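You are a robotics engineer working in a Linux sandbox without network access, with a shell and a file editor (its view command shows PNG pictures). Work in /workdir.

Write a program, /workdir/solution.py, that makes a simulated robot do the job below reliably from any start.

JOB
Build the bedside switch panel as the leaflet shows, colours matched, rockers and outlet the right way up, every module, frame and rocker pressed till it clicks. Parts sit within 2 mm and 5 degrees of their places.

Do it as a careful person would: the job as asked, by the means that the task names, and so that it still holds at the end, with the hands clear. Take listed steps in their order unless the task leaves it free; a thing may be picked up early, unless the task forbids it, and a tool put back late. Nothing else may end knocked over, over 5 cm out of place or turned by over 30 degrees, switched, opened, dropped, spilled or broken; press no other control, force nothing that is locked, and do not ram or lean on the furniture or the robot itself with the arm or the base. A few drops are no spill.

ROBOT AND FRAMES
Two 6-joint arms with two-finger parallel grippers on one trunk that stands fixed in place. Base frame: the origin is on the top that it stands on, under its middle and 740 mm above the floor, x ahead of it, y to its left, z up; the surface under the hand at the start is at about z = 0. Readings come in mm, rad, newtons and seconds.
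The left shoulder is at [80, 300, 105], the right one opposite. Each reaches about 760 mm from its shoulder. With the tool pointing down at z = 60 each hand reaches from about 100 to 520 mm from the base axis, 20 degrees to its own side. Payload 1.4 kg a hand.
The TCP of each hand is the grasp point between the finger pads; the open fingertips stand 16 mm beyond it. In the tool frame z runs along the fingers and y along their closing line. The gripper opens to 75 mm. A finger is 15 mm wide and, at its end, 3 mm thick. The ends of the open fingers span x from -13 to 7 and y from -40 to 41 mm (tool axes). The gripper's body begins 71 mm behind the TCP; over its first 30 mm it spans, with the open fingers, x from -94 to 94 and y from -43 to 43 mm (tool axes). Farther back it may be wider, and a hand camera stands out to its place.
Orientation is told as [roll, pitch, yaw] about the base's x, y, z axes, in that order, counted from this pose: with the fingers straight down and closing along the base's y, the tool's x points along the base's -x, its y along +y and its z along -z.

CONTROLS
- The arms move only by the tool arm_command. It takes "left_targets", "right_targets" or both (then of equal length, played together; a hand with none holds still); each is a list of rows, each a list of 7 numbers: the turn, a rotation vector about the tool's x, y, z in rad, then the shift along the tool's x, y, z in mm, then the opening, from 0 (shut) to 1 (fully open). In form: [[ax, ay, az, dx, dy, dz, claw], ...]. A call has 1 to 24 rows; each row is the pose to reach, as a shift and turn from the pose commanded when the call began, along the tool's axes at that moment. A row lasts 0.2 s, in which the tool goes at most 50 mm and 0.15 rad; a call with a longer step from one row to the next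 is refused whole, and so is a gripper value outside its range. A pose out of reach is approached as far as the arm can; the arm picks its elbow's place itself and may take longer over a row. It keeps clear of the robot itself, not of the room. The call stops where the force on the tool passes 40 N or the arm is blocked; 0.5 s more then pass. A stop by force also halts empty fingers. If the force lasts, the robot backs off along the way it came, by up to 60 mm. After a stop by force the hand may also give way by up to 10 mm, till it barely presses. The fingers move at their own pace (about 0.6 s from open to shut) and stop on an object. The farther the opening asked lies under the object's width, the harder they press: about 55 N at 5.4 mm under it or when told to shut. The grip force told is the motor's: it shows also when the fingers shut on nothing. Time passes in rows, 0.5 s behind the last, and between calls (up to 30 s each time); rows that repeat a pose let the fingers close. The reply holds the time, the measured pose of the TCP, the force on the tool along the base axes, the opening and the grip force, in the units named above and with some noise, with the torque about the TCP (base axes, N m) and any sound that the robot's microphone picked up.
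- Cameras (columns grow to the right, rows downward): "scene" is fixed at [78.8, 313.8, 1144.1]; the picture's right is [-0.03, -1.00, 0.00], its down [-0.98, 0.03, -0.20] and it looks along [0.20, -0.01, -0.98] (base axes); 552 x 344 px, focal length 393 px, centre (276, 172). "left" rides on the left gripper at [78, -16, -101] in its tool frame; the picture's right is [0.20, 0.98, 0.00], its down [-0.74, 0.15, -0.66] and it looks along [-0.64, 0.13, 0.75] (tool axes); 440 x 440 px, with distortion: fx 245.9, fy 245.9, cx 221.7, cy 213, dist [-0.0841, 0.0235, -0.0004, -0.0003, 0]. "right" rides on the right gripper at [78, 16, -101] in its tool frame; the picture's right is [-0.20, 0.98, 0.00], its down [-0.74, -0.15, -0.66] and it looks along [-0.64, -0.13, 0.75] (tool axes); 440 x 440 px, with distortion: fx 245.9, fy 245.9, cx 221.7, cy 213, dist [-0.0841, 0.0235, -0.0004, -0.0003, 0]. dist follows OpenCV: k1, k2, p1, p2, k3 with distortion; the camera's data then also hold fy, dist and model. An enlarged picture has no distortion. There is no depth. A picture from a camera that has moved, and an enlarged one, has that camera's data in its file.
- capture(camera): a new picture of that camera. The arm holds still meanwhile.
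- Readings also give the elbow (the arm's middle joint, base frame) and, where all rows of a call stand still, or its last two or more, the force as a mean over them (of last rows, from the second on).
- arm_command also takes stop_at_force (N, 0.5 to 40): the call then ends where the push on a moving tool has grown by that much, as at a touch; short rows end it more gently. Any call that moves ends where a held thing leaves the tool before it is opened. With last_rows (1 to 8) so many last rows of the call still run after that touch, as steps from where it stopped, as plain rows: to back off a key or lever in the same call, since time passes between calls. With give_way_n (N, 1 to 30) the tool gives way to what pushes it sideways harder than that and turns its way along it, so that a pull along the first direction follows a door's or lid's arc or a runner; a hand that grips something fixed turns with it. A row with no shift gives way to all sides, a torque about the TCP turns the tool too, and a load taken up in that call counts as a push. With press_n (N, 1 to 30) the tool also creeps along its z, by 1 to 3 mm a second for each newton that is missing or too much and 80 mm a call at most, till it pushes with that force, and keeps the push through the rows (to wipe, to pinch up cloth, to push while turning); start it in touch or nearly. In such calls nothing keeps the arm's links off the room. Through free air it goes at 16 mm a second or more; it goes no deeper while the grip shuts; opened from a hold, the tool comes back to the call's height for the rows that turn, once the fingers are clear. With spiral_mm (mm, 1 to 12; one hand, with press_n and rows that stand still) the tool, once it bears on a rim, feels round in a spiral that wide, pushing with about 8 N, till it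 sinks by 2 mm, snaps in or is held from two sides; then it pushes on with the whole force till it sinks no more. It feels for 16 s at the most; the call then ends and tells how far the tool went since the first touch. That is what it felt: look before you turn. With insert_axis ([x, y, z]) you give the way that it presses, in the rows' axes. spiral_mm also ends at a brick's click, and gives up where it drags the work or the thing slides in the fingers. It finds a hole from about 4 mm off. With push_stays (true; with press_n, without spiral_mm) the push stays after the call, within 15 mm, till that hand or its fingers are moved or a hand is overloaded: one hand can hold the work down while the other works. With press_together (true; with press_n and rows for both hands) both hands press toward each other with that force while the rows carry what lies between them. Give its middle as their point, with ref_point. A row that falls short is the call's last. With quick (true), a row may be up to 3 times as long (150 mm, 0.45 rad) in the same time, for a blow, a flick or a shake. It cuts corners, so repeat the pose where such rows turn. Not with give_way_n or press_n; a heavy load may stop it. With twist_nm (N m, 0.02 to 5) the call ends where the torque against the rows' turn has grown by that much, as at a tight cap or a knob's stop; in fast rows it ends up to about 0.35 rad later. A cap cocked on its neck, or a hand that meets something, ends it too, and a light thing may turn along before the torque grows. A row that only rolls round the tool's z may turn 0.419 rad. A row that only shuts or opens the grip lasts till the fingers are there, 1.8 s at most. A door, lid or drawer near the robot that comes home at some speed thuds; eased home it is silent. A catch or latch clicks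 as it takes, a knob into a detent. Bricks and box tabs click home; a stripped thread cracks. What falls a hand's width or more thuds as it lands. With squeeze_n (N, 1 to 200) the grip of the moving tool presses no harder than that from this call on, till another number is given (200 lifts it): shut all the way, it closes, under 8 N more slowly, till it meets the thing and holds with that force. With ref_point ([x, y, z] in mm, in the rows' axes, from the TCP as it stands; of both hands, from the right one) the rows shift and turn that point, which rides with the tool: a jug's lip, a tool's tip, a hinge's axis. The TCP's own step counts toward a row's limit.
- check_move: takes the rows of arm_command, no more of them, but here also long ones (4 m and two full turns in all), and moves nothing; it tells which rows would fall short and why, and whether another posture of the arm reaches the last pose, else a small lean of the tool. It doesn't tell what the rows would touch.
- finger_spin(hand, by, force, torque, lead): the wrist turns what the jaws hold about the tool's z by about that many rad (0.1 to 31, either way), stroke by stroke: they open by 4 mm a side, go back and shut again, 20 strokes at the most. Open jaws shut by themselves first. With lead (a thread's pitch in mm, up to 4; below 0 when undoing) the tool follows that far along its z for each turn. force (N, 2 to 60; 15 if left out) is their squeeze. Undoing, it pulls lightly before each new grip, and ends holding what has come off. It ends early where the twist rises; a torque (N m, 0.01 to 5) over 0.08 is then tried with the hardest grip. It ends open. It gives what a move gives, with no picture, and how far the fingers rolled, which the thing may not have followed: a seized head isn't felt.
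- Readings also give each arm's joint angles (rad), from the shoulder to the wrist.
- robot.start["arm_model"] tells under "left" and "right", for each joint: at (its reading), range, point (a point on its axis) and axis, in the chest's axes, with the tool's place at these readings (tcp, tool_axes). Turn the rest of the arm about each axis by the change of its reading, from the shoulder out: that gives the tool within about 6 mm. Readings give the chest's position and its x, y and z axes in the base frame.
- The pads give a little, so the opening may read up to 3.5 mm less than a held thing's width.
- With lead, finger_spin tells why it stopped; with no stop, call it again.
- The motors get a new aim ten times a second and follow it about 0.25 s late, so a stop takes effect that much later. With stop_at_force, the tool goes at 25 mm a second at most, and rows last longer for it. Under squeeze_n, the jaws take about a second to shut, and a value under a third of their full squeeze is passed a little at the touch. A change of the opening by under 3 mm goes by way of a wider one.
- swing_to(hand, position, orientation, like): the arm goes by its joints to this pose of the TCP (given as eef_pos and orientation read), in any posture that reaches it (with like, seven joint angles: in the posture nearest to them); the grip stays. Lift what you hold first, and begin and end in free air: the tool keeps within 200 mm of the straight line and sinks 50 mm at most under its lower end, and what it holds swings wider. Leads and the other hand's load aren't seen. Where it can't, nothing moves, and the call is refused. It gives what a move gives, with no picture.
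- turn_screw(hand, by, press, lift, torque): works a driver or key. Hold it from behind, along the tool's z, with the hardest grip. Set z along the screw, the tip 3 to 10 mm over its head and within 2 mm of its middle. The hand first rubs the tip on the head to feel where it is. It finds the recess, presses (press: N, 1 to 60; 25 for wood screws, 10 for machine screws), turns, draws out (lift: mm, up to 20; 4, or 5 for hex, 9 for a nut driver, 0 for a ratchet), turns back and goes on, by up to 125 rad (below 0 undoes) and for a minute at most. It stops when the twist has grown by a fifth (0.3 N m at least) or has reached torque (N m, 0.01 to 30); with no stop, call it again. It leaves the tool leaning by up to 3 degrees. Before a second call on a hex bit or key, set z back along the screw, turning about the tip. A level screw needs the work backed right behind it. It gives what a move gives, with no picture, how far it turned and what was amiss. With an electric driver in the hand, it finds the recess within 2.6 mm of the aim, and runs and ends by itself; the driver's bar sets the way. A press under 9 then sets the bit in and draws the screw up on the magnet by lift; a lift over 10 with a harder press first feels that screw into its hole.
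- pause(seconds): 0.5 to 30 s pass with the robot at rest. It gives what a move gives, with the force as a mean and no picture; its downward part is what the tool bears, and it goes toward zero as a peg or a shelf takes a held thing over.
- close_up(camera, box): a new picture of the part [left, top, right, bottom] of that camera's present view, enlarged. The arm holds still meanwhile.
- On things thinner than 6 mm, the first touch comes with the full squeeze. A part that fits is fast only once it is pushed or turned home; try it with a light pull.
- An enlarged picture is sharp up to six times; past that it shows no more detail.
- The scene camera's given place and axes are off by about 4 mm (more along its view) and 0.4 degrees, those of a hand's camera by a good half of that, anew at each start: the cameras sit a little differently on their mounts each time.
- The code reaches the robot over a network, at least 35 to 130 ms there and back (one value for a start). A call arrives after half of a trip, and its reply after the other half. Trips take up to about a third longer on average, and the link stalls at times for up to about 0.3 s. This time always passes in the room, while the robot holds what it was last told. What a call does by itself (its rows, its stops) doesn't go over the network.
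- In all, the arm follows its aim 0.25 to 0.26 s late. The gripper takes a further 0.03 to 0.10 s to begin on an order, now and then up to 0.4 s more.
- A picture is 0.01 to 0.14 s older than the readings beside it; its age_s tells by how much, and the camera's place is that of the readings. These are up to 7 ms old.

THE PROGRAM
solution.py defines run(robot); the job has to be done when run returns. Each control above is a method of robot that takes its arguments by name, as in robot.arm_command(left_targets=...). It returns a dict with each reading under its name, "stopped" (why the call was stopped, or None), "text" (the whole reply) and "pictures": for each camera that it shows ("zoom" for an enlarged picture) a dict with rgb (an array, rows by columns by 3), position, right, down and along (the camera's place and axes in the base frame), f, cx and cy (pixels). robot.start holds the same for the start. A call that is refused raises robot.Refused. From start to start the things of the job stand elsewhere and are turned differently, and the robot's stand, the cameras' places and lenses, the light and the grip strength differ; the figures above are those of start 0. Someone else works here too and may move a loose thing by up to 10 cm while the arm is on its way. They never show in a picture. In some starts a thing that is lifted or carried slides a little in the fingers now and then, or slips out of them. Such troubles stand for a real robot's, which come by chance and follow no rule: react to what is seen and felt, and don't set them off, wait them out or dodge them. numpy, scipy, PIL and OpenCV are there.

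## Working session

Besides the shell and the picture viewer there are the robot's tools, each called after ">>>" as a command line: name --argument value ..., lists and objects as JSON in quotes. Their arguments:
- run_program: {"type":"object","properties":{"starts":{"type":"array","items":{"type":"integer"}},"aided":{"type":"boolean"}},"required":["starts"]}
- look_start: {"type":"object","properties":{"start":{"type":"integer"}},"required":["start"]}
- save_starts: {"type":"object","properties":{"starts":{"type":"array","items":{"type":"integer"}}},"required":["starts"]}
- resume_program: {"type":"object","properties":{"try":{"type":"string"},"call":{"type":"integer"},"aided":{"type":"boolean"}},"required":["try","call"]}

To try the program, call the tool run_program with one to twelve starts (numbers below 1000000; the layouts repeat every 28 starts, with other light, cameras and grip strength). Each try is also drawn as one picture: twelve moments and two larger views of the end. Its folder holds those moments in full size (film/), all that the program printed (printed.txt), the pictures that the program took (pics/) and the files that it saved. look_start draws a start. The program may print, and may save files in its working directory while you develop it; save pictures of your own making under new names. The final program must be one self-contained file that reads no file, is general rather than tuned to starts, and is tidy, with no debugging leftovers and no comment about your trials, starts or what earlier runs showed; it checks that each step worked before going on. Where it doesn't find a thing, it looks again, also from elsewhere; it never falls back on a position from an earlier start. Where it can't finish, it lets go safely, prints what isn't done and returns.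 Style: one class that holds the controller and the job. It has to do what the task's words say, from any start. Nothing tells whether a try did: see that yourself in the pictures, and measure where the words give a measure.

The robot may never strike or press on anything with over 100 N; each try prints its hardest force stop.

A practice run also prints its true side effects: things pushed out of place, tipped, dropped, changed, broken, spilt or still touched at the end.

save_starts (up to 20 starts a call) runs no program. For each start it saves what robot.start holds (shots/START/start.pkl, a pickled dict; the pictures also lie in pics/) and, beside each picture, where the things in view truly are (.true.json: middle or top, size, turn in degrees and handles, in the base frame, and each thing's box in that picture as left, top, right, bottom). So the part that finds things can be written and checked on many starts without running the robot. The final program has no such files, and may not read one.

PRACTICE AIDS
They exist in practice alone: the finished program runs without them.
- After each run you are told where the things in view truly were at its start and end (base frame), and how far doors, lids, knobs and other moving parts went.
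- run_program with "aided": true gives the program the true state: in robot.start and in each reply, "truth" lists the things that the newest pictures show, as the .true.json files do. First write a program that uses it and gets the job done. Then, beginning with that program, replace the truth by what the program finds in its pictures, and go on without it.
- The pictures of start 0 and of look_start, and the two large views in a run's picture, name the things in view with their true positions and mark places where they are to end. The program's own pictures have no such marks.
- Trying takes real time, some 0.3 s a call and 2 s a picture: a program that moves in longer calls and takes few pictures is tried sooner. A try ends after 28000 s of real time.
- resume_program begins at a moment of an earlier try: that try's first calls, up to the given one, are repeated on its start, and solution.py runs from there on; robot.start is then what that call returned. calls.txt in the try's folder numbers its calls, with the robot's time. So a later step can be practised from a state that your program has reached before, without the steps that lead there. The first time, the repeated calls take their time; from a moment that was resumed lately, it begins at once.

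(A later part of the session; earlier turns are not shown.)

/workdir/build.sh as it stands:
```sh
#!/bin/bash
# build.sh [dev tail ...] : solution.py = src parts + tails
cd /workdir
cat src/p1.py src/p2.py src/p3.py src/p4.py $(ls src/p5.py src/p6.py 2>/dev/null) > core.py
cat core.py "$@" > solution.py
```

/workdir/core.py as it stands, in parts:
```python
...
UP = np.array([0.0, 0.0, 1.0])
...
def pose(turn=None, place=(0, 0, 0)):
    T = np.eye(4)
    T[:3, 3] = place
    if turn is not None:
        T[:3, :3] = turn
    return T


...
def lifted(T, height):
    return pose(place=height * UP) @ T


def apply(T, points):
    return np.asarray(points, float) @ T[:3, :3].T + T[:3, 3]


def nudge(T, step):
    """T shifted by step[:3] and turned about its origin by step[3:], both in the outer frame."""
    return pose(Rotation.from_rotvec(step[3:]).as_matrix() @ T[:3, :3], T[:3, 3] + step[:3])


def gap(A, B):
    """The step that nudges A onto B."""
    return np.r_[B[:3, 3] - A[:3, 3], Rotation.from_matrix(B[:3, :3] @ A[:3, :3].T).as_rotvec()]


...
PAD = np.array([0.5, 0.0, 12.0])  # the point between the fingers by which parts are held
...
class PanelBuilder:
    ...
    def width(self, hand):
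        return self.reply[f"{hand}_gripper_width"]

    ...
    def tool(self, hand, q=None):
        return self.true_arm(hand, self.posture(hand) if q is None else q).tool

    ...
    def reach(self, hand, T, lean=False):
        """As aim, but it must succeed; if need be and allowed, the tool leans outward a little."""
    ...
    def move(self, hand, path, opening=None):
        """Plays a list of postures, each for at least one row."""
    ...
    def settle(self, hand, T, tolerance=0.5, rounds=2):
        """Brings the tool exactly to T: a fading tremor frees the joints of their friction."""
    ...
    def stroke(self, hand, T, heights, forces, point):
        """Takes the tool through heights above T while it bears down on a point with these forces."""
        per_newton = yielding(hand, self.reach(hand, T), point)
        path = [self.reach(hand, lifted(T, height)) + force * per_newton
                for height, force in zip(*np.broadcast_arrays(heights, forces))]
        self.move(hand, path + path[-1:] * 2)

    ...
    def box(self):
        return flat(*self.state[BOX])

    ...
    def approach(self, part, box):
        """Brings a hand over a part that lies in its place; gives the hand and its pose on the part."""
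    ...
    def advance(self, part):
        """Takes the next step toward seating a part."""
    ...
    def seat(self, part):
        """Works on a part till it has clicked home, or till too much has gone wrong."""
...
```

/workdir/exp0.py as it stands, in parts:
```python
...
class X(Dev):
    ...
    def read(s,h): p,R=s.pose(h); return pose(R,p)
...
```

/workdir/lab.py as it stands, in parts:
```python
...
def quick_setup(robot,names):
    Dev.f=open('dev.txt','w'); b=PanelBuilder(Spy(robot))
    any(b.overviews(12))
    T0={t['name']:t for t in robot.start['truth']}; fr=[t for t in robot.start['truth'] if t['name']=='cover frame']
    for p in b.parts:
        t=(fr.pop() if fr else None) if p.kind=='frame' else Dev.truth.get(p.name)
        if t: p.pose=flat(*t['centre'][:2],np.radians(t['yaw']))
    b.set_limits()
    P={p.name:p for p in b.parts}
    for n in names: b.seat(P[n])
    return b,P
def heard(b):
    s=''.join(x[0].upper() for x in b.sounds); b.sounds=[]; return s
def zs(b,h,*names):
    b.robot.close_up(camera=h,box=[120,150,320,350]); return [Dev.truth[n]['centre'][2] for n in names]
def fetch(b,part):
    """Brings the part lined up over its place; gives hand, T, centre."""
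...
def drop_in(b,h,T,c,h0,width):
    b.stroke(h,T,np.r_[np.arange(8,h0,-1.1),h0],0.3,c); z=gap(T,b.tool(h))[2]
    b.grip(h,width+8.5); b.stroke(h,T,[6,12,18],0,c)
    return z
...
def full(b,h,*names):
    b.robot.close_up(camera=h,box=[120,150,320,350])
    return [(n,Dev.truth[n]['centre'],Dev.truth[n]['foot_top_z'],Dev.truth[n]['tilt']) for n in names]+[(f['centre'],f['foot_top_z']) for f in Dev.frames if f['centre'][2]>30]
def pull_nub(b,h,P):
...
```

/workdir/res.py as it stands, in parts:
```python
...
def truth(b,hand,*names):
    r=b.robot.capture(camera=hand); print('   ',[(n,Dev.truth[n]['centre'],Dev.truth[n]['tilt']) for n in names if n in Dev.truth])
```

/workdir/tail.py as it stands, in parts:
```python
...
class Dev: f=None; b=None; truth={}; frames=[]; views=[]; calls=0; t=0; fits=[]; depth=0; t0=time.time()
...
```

View /workdir/v/o.png

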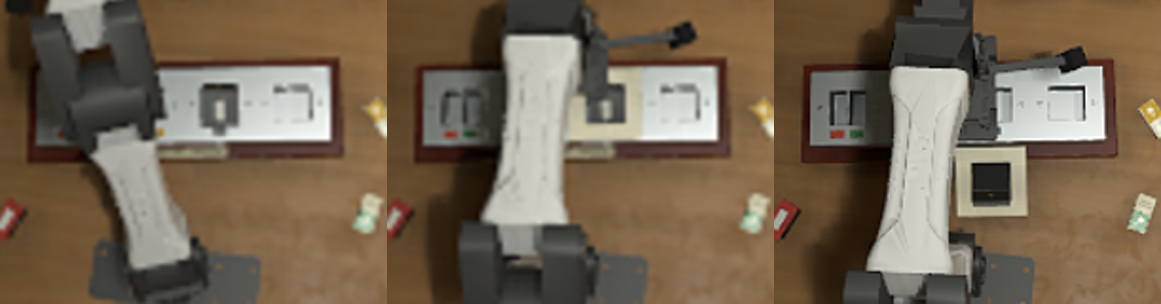

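```bash
cd /workdir && cat > x6.py <<'E'
def run(robot):
    b,P=quick_setup(robot,['grey module']); h=b.active; print('module',heard(b),full(b,h,'grey module'))
    frames=sorted((p for p in b.parts if p.kind=='frame'),key=lambda p:-p.pose[1,3])
    which={290:2,284:0,259:2}[int(round(Dev.truth['box']['centre'][0]/1)) if int(Dev.truth['box']['centre'][0]) in (290,284,259) else min((290,284,259),key=lambda x:abs(x-Dev.truth['box']['centre'][0]))]
    part=P['frame 3']; part.pose,frames[which].pose=frames[which].pose,part.pose; print('frame no',which)
    for _ in range(10):
        try: b.advance(part)
        except RuntimeError as e: print(e)
        if part.placed: break
    h=b.active; print('frame in',heard(b),full(b,h,'grey module'),'call',Dev.calls)
    hand,grip=b.approach(part,part.box); T,c=part.box@part.seat@grip,(part.box@part.seat)[:3,3]
    b.settle(h,lifted(T,14),tolerance=2); b.stroke(h,T,np.linspace(12,2,6),0,c)
    for F in (1,2,3,4,6,8,10,13,16,22):
        b.stroke(h,T,[0],F,c); s=heard(b); print('   F',F,'z %.1f'%gap(T,b.tool(h))[2],b.reply[h+'_contact_force'][2],s)
    b.stroke(h,T,[0,0,0,8,16],[11,4,0,0,0],c); print('pressed',heard(b),full(b,h,'grey module'),'call',Dev.calls)
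    part.seated=True; part.placed=False
    pull_nub(b,h,P)
E
./build.sh tail.py lab.py x6.py
```

```text
(no output)
```

>>> run_program --starts '[78,72,77]' --aided true

```text
start 78: the program crashed; ended at 175 s after 81 calls; force stops 0; side effects: none; picture: runs/033_start78/film.png
truly, at the start (base frame, mm): switch box middle [290.0, 10.0, 26.0], turned -90.0 degrees; red switch module middle [139.0, 186.0, 18.0], turned -176.0 degrees; do-not-disturb rocker middle [305.0, -316.0, 5.0], turned 145.0 degrees; green switch module middle [574.0, 297.0, 18.0], turned 115.0 degrees; make-up-room rocker middle [271.0, -229.0, 5.0], turned 165.0 degrees; blue switch module middle [353.0, 253.0, 18.0], turned -94.0 degrees; bed lamp rocker middle [234.0, -338.0, 5.0], turned 145.0 degrees; yellow switch module middle [145.0, 326.0, 18.0], turned -55.0 degrees; desk lamp rocker middle [383.0, -221.0, 5.0], turned 4.0 degrees; grey switch module middle [397.0, 164.0, 18.0], turned -94.0 degrees; master rocker middle [446.0, -281.0, 5.0], turned 143.0 degrees; outlet module middle [468.0, 386.0, 18.0], turned 152.0 degrees; cover frame middle [481.0, 198.0, 6.0], turned -93.0 degrees; cover frame middle [458.0, 64.0, 6.0], turned 113.0 degrees; cover frame middle [423.0, -59.0, 6.0], turned -93.0 degrees; cover frame middle [457.0, -168.0, 6.0], turned -96.0 degrees
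truly, at the end (base frame, mm): switch box middle [290.0, 10.0, 26.0], turned -90.0 degrees; red switch module middle [139.0, 186.0, 18.0], turned -176.0 degrees; do-not-disturb rocker middle [305.0, -316.0, 5.0], turned 145.0 degrees; green switch module middle [574.0, 297.0, 18.0], turned 115.0 degrees; make-up-room rocker middle [271.0, -229.0, 5.0], turned 165.0 degrees; blue switch module middle [353.0, 253.0, 18.0], turned -94.0 degrees; bed lamp rocker middle [234.0, -338.0, 5.0], turned 145.0 degrees; yellow switch module middle [145.0, 326.0, 18.0], turned -55.0 degrees; desk lamp rocker middle [383.0, -221.0, 5.0], turned 4.0 degrees; grey switch module middle [290.0, -33.0, 46.0], turned -91.0 degrees; master rocker middle [446.0, -281.0, 5.0], turned 143.0 degrees; outlet module middle [468.0, 386.0, 18.0], turned 152.0 degrees; cover frame middle [481.0, 198.0, 6.0], turned -93.0 degrees; cover frame middle [458.0, 64.0, 6.0], turned 113.0 degrees; cover frame middle [290.0, -33.0, 58.0], turned -91.0 degrees; cover frame middle [457.0, -168.0, 6.0], turned -96.0 degrees
module S [('grey module', [290.0, -33.0, 46.0], [28.0, 64.0], 0)]
frame no 2
frame in  [('grey module', [290.0, -33.0, 46.0], [28.0, 64.0], 0), ([289.0, -33.0, 59.0], [53.0, 65.0])] call 66
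   F 1 z 1.0 2.6 
   F 2 z 0.9 2.1 
   F 3 z -0.1 1.2 S
   F 4 z -0.2 2.8 
   F 6 z -0.4 6.3 
   F 8 z -0.7 5.6 
   F 10 z -1.0 7.0 
   F 13 z -1.2 11.2 
   F 16 z -1.5 15.1 
   F 22 z -2.1 20.7 
pressed  [('grey module', [290.0, -33.0, 46.0], [28.0, 64.0], 0), ([290.0, -33.0, 58.0], [52.0, 64.0])] call 81
Traceback (most recent call last):
  File "solution.py", line 1814, in run
    pull_nub(b,h,P)
    ~~~~~~~~^^^^^^^
  File "solution.py", line 1780, in pull_nub
    b.travel(h,b.reach(h,lifted(b.box@part.seat@finger_pose(0,0,33),30)),26); box=b.sight_box(b.look(h,(b.box@part.seat)[:3,3],100)); print('box',box is not None)
               ~~~~~~~^^^^^^^^^^^^^^^^^^^^^^^^^^^^^^^^^^^^^^^^^^^^^^^^^^
  File "solution.py", line 808, in reach
    raise RuntimeError(f"the {hand} hand does not reach there")
RuntimeError: the right hand does not reach there

start 72: the program ran to its end; ended at 197 s after 104 calls; force stops 0; side effects: module main is still touched; picture: runs/033_start72/film.png
truly, at the start (base frame, mm): switch box middle [284.0, 303.0, 26.0], turned -87.0 degrees; red switch module middle [174.0, 541.0, 18.0], turned 35.0 degrees; do-not-disturb rocker middle [310.0, -56.0, 5.0], turned 13.0 degrees; green switch module middle [506.0, 638.0, 18.0], turned -31.0 degrees; make-up-room rocker middle [260.0, 65.0, 5.0], turned 91.0 degrees; blue switch module middle [432.0, 585.0, 18.0], turned -85.0 degrees; bed lamp rocker middle [161.0, -13.0, 5.0], turned -162.0 degrees; yellow switch module middle [281.0, 643.0, 18.0], turned -2.0 degrees; desk lamp rocker middle [358.0, 76.0, 5.0], turned -105.0 degrees; grey switch module middle [331.0, 571.0, 18.0], turned 119.0 degrees; master rocker middle [446.0, 22.0, 5.0], turned -71.0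 degrees; outlet module middle [363.0, 665.0, 18.0], turned 7.0 degrees; cover frame middle [445.0, 488.0, 6.0], turned -92.0 degrees; cover frame middle [457.0, 356.0, 6.0], turned -96.0 degrees; cover frame middle [459.0, 237.0, 6.0], turned -80.0 degrees; cover frame middle [472.0, 127.0, 6.0], turned -178.0 degrees
truly, at the end (base frame, mm): switch box middle [284.0, 303.0, 26.0], turned -87.0 degrees; red switch module middle [174.0, 541.0, 18.0], turned 35.0 degrees; do-not-disturb rocker middle [310.0, -56.0, 5.0], turned 13.0 degrees; green switch module middle [506.0, 638.0, 18.0], turned -31.0 degrees; make-up-room rocker middle [260.0, 65.0, 5.0], turned 91.0 degrees; blue switch module middle [432.0, 585.0, 18.0], turned -85.0 degrees; bed lamp rocker middle [161.0, -13.0, 5.0], turned -162.0 degrees; yellow switch module middle [281.0, 643.0, 18.0], turned -2.0 degrees; desk lamp rocker middle [358.0, 76.0, 5.0], turned -105.0 degrees; grey switch module middle [287.0, 260.0, 46.0], turned -86.0 degrees; master rocker middle [446.0, 22.0, 5.0], turned -71.0 degrees; outlet module middle [363.0, 665.0, 18.0], turned 7.0 degrees; cover frame middle [287.0, 260.0, 58.0], turned -87.0 degrees; cover frame middle [457.0, 356.0, 6.0], turned -96.0 degrees; cover frame middle [459.0, 237.0, 6.0], turned -80.0 degrees; cover frame middle [472.0, 127.0, 6.0], turned -178.0 degrees
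module S [('grey module', [287.0, 260.0, 46.0], [28.0, 64.0], 0)]
frame no 0
frame in  [('grey module', [287.0, 260.0, 46.0], [28.0, 64.0], 0), ([287.0, 260.0, 58.0], [52.0, 64.0])] call 59
   F 1 z 0.7 0.5 
   F 2 z 0.0 0.4 
   F 3 z -0.4 1.3 
   F 4 z -0.5 2.8 
   F 6 z -0.8 5.3 
   F 8 z -0.9 6.6 
   F 10 z -1.2 9.4 
   F 13 z -1.3 11.0 
   F 16 z -1.4 13.4 
   F 22 z -1.7 19.7 
pressed  [('grey module', [287.0, 260.0, 46.0], [28.0, 64.0], 0), ([287.0, 260.0, 58.0], [52.0, 64.0])] call 74
box True
box True
box True
nub 8.9  [('grey module', [287.0, 260.0, 46.0], [28.0, 64.0], 0), ([287.0, 260.0, 58.0], [52.0, 64.0])]
   pull 1 z 0.1 -2.2 
   pull 2 z -0.0 -2.6 
   pull 4 z 0.3 -4.2 
   pull 6 z 0.4 -6.8 
   pull 8 z 0.4 -10.5 
   pull 11 z 8.1 -2.3 P
[('grey module', [286.0, 260.0, 54.0], [36.0, 73.0], 1), ([287.0, 260.0, 58.0], [52.0, 64.0])]
   push 0 z 2.1 0.3 
   push 2 z 0.8 2.6 
   push 3 z 0.5 3.5 
   push 4 z -0.6 3.0 S
 [('grey module', [287.0, 260.0, 46.0], [28.0, 64.0], 0), ([287.0, 260.0, 58.0], [52.0, 64.0])]

start 77: the program ran to its end; ended at 204 s after 106 calls; force stops 0; side effects: module main is still touched; picture: runs/033_start77/film.png
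truly, at the start (base frame, mm): switch box middle [259.0, 312.0, 26.0], turned -82.0 degrees; red switch module middle [105.0, 504.0, 18.0], turned 65.0 degrees; do-not-disturb rocker middle [382.0, -18.0, 5.0], turned -117.0 degrees; green switch module middle [393.0, 686.0, 18.0], turned -172.0 degrees; make-up-room rocker middle [161.0, 80.0, 5.0], turned 75.0 degrees; blue switch module middle [422.0, 590.0, 18.0], turned 78.0 degrees; bed lamp rocker middle [251.0, -36.0, 5.0], turned 59.0 degrees; yellow switch module middle [177.0, 571.0, 18.0], turned -134.0 degrees; desk lamp rocker middle [277.0, 74.0, 5.0], turned -51.0 degrees; grey switch module middle [337.0, 555.0, 18.0], turned -90.0 degrees; master rocker middle [467.0, 17.0, 5.0], turned -55.0 degrees; outlet module middle [270.0, 579.0, 18.0], turned -113.0 degrees; cover frame middle [435.0, 488.0, 6.0], turned 145.0 degrees; cover frame middle [449.0, 367.0, 6.0], turned -96.0 degrees; cover frame middle [464.0, 256.0, 6.0], turned -83.0 degrees; cover frame middle [475.0, 133.0, 6.0], turned -91.0 degrees
truly, at the end (base frame, mm): switch box middle [259.0, 312.0, 26.0], turned -82.0 degrees; red switch module middle [105.0, 504.0, 18.0], turned 65.0 degrees; do-not-disturb rocker middle [382.0, -18.0, 5.0], turned -117.0 degrees; green switch module middle [393.0, 686.0, 18.0], turned -172.0 degrees; make-up-room rocker middle [161.0, 80.0, 5.0], turned 75.0 degrees; blue switch module middle [422.0, 590.0, 18.0], turned 78.0 degrees; bed lamp rocker middle [251.0, -36.0, 5.0], turned 59.0 degrees; yellow switch module middle [177.0, 571.0, 18.0], turned -134.0 degrees; desk lamp rocker middle [277.0, 74.0, 5.0], turned -51.0 degrees; grey switch module middle [265.0, 270.0, 46.0], turned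 -82.0 degrees; master rocker middle [467.0, 17.0, 5.0], turned -55.0 degrees; outlet module middle [270.0, 579.0, 18.0], turned -113.0 degrees; cover frame middle [435.0, 488.0, 6.0], turned 145.0 degrees; cover frame middle [449.0, 367.0, 6.0], turned -96.0 degrees; cover frame middle [265.0, 270.0, 58.0], turned -82.0 degrees; cover frame middle [475.0, 133.0, 6.0], turned -91.0 degrees
module S [('grey module', [265.0, 270.0, 46.0], [28.0, 64.0], 0)]
frame no 2
frame in  [('grey module', [265.0, 270.0, 46.0], [28.0, 64.0], 0), ([265.0, 270.0, 59.0], [53.0, 65.0])] call 60
   F 1 z 0.9 0.9 
   F 2 z 0.7 2.4 
   F 3 z 0.6 3.5 
   F 4 z 0.3 1.3 S
   F 6 z -0.3 5.7 
   F 8 z -0.4 7.6 
   F 10 z -0.6 8.7 
   F 13 z -0.9 12.2 
   F 16 z -1.1 15.9 
   F 22 z -1.4 20.8 
pressed  [('grey module', [265.0, 270.0, 46.0], [28.0, 64.0], 0), ([265.0, 270.0, 58.0], [52.0, 64.0])] call 75
box True
box True
box True
nub 9.1  [('grey module', [265.0, 270.0, 46.0], [28.0, 64.0], 0), ([265.0, 270.0, 58.0], [52.0, 64.0])]
   pull 1 z -0.0 -1.2 
   pull 2 z -0.0 -1.6 
   pull 4 z 0.2 -3.8 
   pull 6 z 0.4 -6.0 
   pull 8 z 0.5 -7.2 
   pull 11 z 10.7 -0.2 P
[('grey module', [264.0, 270.0, 57.0], [39.0, 75.0], 1), ([265.0, 270.0, 58.0], [52.0, 64.0])]
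   push 0 z 0.7 0.4 
   push 2 z 0.5 1.7 
   push 3 z 0.4 2.3 
   push 4 z -0.7 3.3 S
 [('grey module', [265.0, 270.0, 46.0], [28.0, 64.0], 0), ([265.0, 270.0, 58.0], [52.0, 64.0])]
```

```bash
cd /workdir
python3 - <<'E'
s=open('/workdir/lab.py').read()
s=s.replace("    for n in names: b.seat(P[n])\n","""    frames=sorted((p.pose for p in b.parts if p.kind=='frame' and p.pose is not None),key=lambda T:-T[1,3]); b.choose_frame=lambda part:None
    for k,T in enumerate(frames): P['frame %d'%(k+1)].pose=T
    for n in names: b.seat(P[n])
""")
open('/workdir/lab.py','w').write(s)
E
cat > x5.py <<'E'
def unjam(b,h,T,c):
    """Twist and pull."""
    pad=apply(lifted(T,13),PAD)
    def turned(a,z): return pose(place=pad)@nudge(pose(),np.r_[0,0,0,a*UP])@pose(place=-pad)@lifted(T,z)
    b.stroke(h,T,[10,10],0,c)
    for a in (0.08,0.14):
        b.move(h,[b.reach(h,turned(a,10))]*3); print('   twist',a,np.degrees(gap(T,b.tool(h))[3:]).round(1),b.reply[h+'_wrist_torque'],heard(b))
    for F in (3,6,9,12,15,18):
        b.stroke(h,turned(0.14,10),[0],-F,c); s=heard(b); z=gap(T,b.tool(h))[2]; print('   pull',F,'z %.1f'%z,b.reply[h+'_contact_force'],b.reply[h+'_wrist_torque'],s)
        if s or z>20: break
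    b.stroke(h,T,[18,18],0,c); print('  after',heard(b),full(b,h,'grey module','grey rocker'))
def run(robot):
    b,P=quick_setup(robot,['grey module','frame 3']); part=P['grey rocker']
    h,T,c=fetch(b,part); arm=b.arms[h]; w=arm.width; arm.load=None; heard(b)
    top=lifted(T,4.1)
    for trial in range(6):
        z=drop_in(b,h,T,c,3,w); print('trial',trial,'call',Dev.calls,'let go at %.1f'%z,heard(b),zs(b,h,'grey module','grey rocker'))
        b.move(h,[b.reach(h,lifted(top,14))],22); b.settle(h,lifted(top,10),tolerance=2)
        b.stroke(h,top,np.linspace(8,2,6),0,c); s=''; out=[]
        for F in (1,2,3,4,5,6,7,8,10,12,15,20):
            b.stroke(h,top,[1],F,c); s=heard(b); out.append('%.1f:%.1f%s'%(gap(top,b.tool(h))[2],b.reply[h+'_contact_force'][2],s))
            if s: break
        b.stroke(h,top,0,[14,22],c); out.append('/'+heard(b)); b.stroke(h,top,[0,0,0,8,14],[11,4,0,0,0],c); out.append('/'+heard(b)); print('  pressed',*out,zs(b,h,'grey module','grey rocker'))
        b.move(h,[b.reach(h,lifted(T,16))],w+9); b.settle(h,lifted(T,12),tolerance=1); b.stroke(h,T,np.linspace(10,0,7),0.8,c); b.grip(h,0)
        s=''.join(out); out=['%.1f'%b.width(h),heard(b)]
        if 'P' not in s:
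            for F in (2,4,6,8,10,13,16,20):
                b.stroke(h,T,[0],-F,c); s2=heard(b); out.append('%.1f:%.1f%s'%(gap(T,b.tool(h))[2],b.reply[h+'_contact_force'][2],s2))
                if s2 or gap(T,b.tool(h))[2]>8: break
        b.stroke(h,T,[12,12],0,c); zz=zs(b,h,'grey module','grey rocker'); print('  pulled',*out,heard(b),zz,'call',Dev.calls)
        if zz[0]>50: return unjam(b,h,T,c)
        b.settle(h,lifted(T,9))
E
./build.sh tail.py lab.py x5.py
```

```text
(no output)
```

>>> run_program --starts '[78,72,77]' --aided true

```text
start 78: the program ran to its end; ended at 347 s after 160 calls; force stops 0; side effects: rocker main is still touched; picture: runs/034_start78/film.png
truly, at the start (base frame, mm): switch box middle [290.0, 10.0, 26.0], turned -90.0 degrees; red switch module middle [139.0, 186.0, 18.0], turned -176.0 degrees; do-not-disturb rocker middle [305.0, -316.0, 5.0], turned 145.0 degrees; green switch module middle [574.0, 297.0, 18.0], turned 115.0 degrees; make-up-room rocker middle [271.0, -229.0, 5.0], turned 165.0 degrees; blue switch module middle [353.0, 253.0, 18.0], turned -94.0 degrees; bed lamp rocker middle [234.0, -338.0, 5.0], turned 145.0 degrees; yellow switch module middle [145.0, 326.0, 18.0], turned -55.0 degrees; desk lamp rocker middle [383.0, -221.0, 5.0], turned 4.0 degrees; grey switch module middle [397.0, 164.0, 18.0], turned -94.0 degrees; master rocker middle [446.0, -281.0, 5.0], turned 143.0 degrees; outlet module middle [468.0, 386.0, 18.0], turned 152.0 degrees; cover frame middle [481.0, 198.0, 6.0], turned -93.0 degrees; cover frame middle [458.0, 64.0, 6.0], turned 113.0 degrees; cover frame middle [423.0, -59.0, 6.0], turned -93.0 degrees; cover frame middle [457.0, -168.0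, 6.0], turned -96.0 degrees
truly, at the end (base frame, mm): switch box middle [290.0, 10.0, 26.0], turned -90.0 degrees; red switch module middle [139.0, 186.0, 18.0], turned -176.0 degrees; do-not-disturb rocker middle [305.0, -316.0, 5.0], turned 145.0 degrees; green switch module middle [574.0, 297.0, 18.0], turned 115.0 degrees; make-up-room rocker middle [271.0, -229.0, 5.0], turned 165.0 degrees; blue switch module middle [353.0, 253.0, 18.0], turned -94.0 degrees; bed lamp rocker middle [234.0, -338.0, 5.0], turned 145.0 degrees; yellow switch module middle [145.0, 326.0, 18.0], turned -55.0 degrees; desk lamp rocker middle [383.0, -221.0, 5.0], turned 4.0 degrees; grey switch module middle [290.0, -33.0, 47.0], turned -90.0 degrees; master rocker middle [288.0, -33.0, 84.0], turned -89.0 degrees; outlet module middle [468.0, 386.0, 18.0], turned 152.0 degrees; cover frame middle [481.0, 198.0, 6.0], turned -93.0 degrees; cover frame middle [458.0, 64.0, 6.0], turned 113.0 degrees; cover frame middle [290.0, -33.0, 58.0], turned -90.0 degrees; cover frame middle [457.0, -168.0, 6.0], turned -96.0 degrees
trial 0 call 90 let go at 4.5  [46.0, 66.0]
  pressed 0.6:0.3 0.4:1.6 -0.5:0.4S / / [46.0, 65.0]
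  pulled 42.8  0.6:-1.7 0.6:-3.5 11.5:0.3P  [46.0, 77.0] call 109
trial 1 call 114 let go at 2.8  [46.0, 66.0]
  pressed 0.5:1.8 0.2:2.2 -0.5:0.0S / / [46.0, 65.0]
  pulled 43.1  -0.7:-4.3 6.9:0.4P  [46.0, 78.0] call 132
trial 2 call 137 let go at 3.8  [46.0, 66.0]
  pressed 0.3:-0.1 -0.3:1.5 -0.8:0.8S /P / [46.0, 65.0]
  pulled 43.4   [55.0, 74.0] call 153
   twist 0.08 [ 0.4 -0.1  2.1] [-0.01, 0.02, -0.43] 
   twist 0.14 [ 0.5 -0.   2.6] [-0.06, 0.08, -0.86] 
   pull 3 z 9.8 [0.4, 1.1, -2.9] [0.03, 0.03, -0.85] 
   pull 6 z 21.5 [-0.8, -0.1, -0.8] [0.06, -0.01, 0.0] P
  after  [('grey module', [290.0, -33.0, 47.0], [29.0, 65.0], 0), ('grey rocker', [288.0, -33.0, 84.0], [79.0, 89.0], 0), ([290.0, -33.0, 58.0], [52.0, 64.0])]

start 72: the program ran to its end; ended at 224 s after 100 calls; force stops 0; side effects: rocker main is still touched; picture: runs/034_start72/film.png
truly, at the start (base frame, mm): switch box middle [284.0, 303.0, 26.0], turned -87.0 degrees; red switch module middle [174.0, 541.0, 18.0], turned 35.0 degrees; do-not-disturb rocker middle [310.0, -56.0, 5.0], turned 13.0 degrees; green switch module middle [506.0, 638.0, 18.0], turned -31.0 degrees; make-up-room rocker middle [260.0, 65.0, 5.0], turned 91.0 degrees; blue switch module middle [432.0, 585.0, 18.0], turned -85.0 degrees; bed lamp rocker middle [161.0, -13.0, 5.0], turned -162.0 degrees; yellow switch module middle [281.0, 643.0, 18.0], turned -2.0 degrees; desk lamp rocker middle [358.0, 76.0, 5.0], turned -105.0 degrees; grey switch module middle [331.0, 571.0, 18.0], turned 119.0 degrees; master rocker middle [446.0, 22.0, 5.0], turned -71.0 degrees; outlet module middle [363.0, 665.0, 18.0], turned 7.0 degrees; cover frame middle [445.0, 488.0, 6.0], turned -92.0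 degrees; cover frame middle [457.0, 356.0, 6.0], turned -96.0 degrees; cover frame middle [459.0, 237.0, 6.0], turned -80.0 degrees; cover frame middle [472.0, 127.0, 6.0], turned -178.0 degrees
truly, at the end (base frame, mm): switch box middle [284.0, 303.0, 26.0], turned -87.0 degrees; red switch module middle [174.0, 541.0, 18.0], turned 35.0 degrees; do-not-disturb rocker middle [310.0, -56.0, 5.0], turned 13.0 degrees; green switch module middle [506.0, 638.0, 18.0], turned -31.0 degrees; make-up-room rocker middle [260.0, 65.0, 5.0], turned 91.0 degrees; blue switch module middle [432.0, 585.0, 18.0], turned -85.0 degrees; bed lamp rocker middle [161.0, -13.0, 5.0], turned -162.0 degrees; yellow switch module middle [281.0, 643.0, 18.0], turned -2.0 degrees; desk lamp rocker middle [358.0, 76.0, 5.0], turned -105.0 degrees; grey switch module middle [287.0, 260.0, 47.0], turned -88.0 degrees; master rocker middle [288.0, 260.0, 83.0], turned -87.0 degrees; outlet module middle [363.0, 665.0, 18.0], turned 7.0 degrees; cover frame middle [445.0, 488.0, 6.0], turned -92.0 degrees; cover frame middle [457.0, 356.0, 6.0], turned -96.0 degrees; cover frame middle [287.0, 260.0, 58.0], turned -87.0 degrees; cover frame middle [472.0, 127.0, 6.0], turned -178.0 degrees
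trial 0 call 77 let go at 3.7  [46.0, 66.0]
  pressed 1.5:2.6 1.3:1.0S /P / [46.0, 65.0]
  pulled 43.2   [56.0, 75.0] call 92
   twist 0.08 [0.3 0.1 1.5] [-0.02, 0.05, -0.57] 
   twist 0.14 [ 0.7 -0.   2.2] [-0.02, 0.06, -1.01] 
   pull 3 z 9.4 [-1.5, 1.5, -2.0] [-0.02, 0.0, -0.95] 
   pull 6 z 9.6 [-0.4, 1.0, -3.4] [0.0, 0.05, -0.88] 
   pull 9 z 20.6 [-0.2, -0.4, 0.1] [0.0, 0.03, -0.03] P
  after  [('grey module', [287.0, 260.0, 47.0], [29.0, 65.0], 0), ('grey rocker', [288.0, 260.0, 83.0], [77.0, 88.0], 1), ([287.0, 260.0, 58.0], [52.0, 64.0])]

start 77: the program ran to its end; ended at 235 s after 106 calls; force stops 0; side effects: rocker main is still touched; picture: runs/034_start77/film.png
truly, at the start (base frame, mm): switch box middle [259.0, 312.0, 26.0], turned -82.0 degrees; red switch module middle [105.0, 504.0, 18.0], turned 65.0 degrees; do-not-disturb rocker middle [382.0, -18.0, 5.0], turned -117.0 degrees; green switch module middle [393.0, 686.0, 18.0], turned -172.0 degrees; make-up-room rocker middle [161.0, 80.0, 5.0], turned 75.0 degrees; blue switch module middle [422.0, 590.0, 18.0], turned 78.0 degrees; bed lamp rocker middle [251.0, -36.0, 5.0], turned 59.0 degrees; yellow switch module middle [177.0, 571.0, 18.0], turned -134.0 degrees; desk lamp rocker middle [277.0, 74.0, 5.0], turned -51.0 degrees; grey switch module middle [337.0, 555.0, 18.0], turned -90.0 degrees; master rocker middle [467.0, 17.0, 5.0], turned -55.0 degrees; outlet module middle [270.0, 579.0, 18.0], turned -113.0 degrees; cover frame middle [435.0, 488.0, 6.0], turned 145.0 degrees; cover frame middle [449.0, 367.0, 6.0], turned -96.0 degrees; cover frame middle [464.0, 256.0, 6.0], turned -83.0 degrees; cover frame middle [475.0, 133.0, 6.0], turned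 -91.0 degrees
truly, at the end (base frame, mm): switch box middle [259.0, 312.0, 26.0], turned -82.0 degrees; red switch module middle [105.0, 504.0, 18.0], turned 65.0 degrees; do-not-disturb rocker middle [382.0, -18.0, 5.0], turned -117.0 degrees; green switch module middle [393.0, 686.0, 18.0], turned -172.0 degrees; make-up-room rocker middle [161.0, 80.0, 5.0], turned 75.0 degrees; blue switch module middle [422.0, 590.0, 18.0], turned 78.0 degrees; bed lamp rocker middle [251.0, -36.0, 5.0], turned 59.0 degrees; yellow switch module middle [177.0, 571.0, 18.0], turned -134.0 degrees; desk lamp rocker middle [277.0, 74.0, 5.0], turned -51.0 degrees; grey switch module middle [265.0, 270.0, 47.0], turned -82.0 degrees; master rocker middle [265.0, 270.0, 83.0], turned -83.0 degrees; outlet module middle [270.0, 579.0, 18.0], turned -113.0 degrees; cover frame middle [435.0, 488.0, 6.0], turned 145.0 degrees; cover frame middle [449.0, 367.0, 6.0], turned -96.0 degrees; cover frame middle [265.0, 270.0, 58.0], turned -83.0 degrees; cover frame middle [475.0, 133.0, 6.0], turned -91.0 degrees
trial 0 call 80 let go at 4.1  [46.0, 66.0]
  pressed 1.0:-0.7 0.5:0.7 0.2:2.3 -0.6:2.2S / / [46.0, 65.0]
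  pulled 43.1  1.7:-0.2P  [57.0, 76.0] call 98
   twist 0.08 [ 0.4 -0.2  2.1] [-0.02, 0.07, -0.49] 
   twist 0.14 [ 0.5 -0.3  2.7] [-0.06, 0.04, -0.93] 
   pull 3 z 10.8 [-0.6, 1.0, -1.7] [-0.01, 0.03, -0.9] 
   pull 6 z 11.0 [-1.3, -0.6, -3.1] [-0.05, 0.02, -0.86] 
   pull 9 z 20.1 [0.3, -0.9, -1.2] [0.0, 0.02, -0.04] P
  after  [('grey module', [265.0, 270.0, 47.0], [29.0, 65.0], 0), ('grey rocker', [265.0, 270.0, 83.0], [78.0, 88.0], 0), ([265.0, 270.0, 58.0], [52.0, 64.0])]
```

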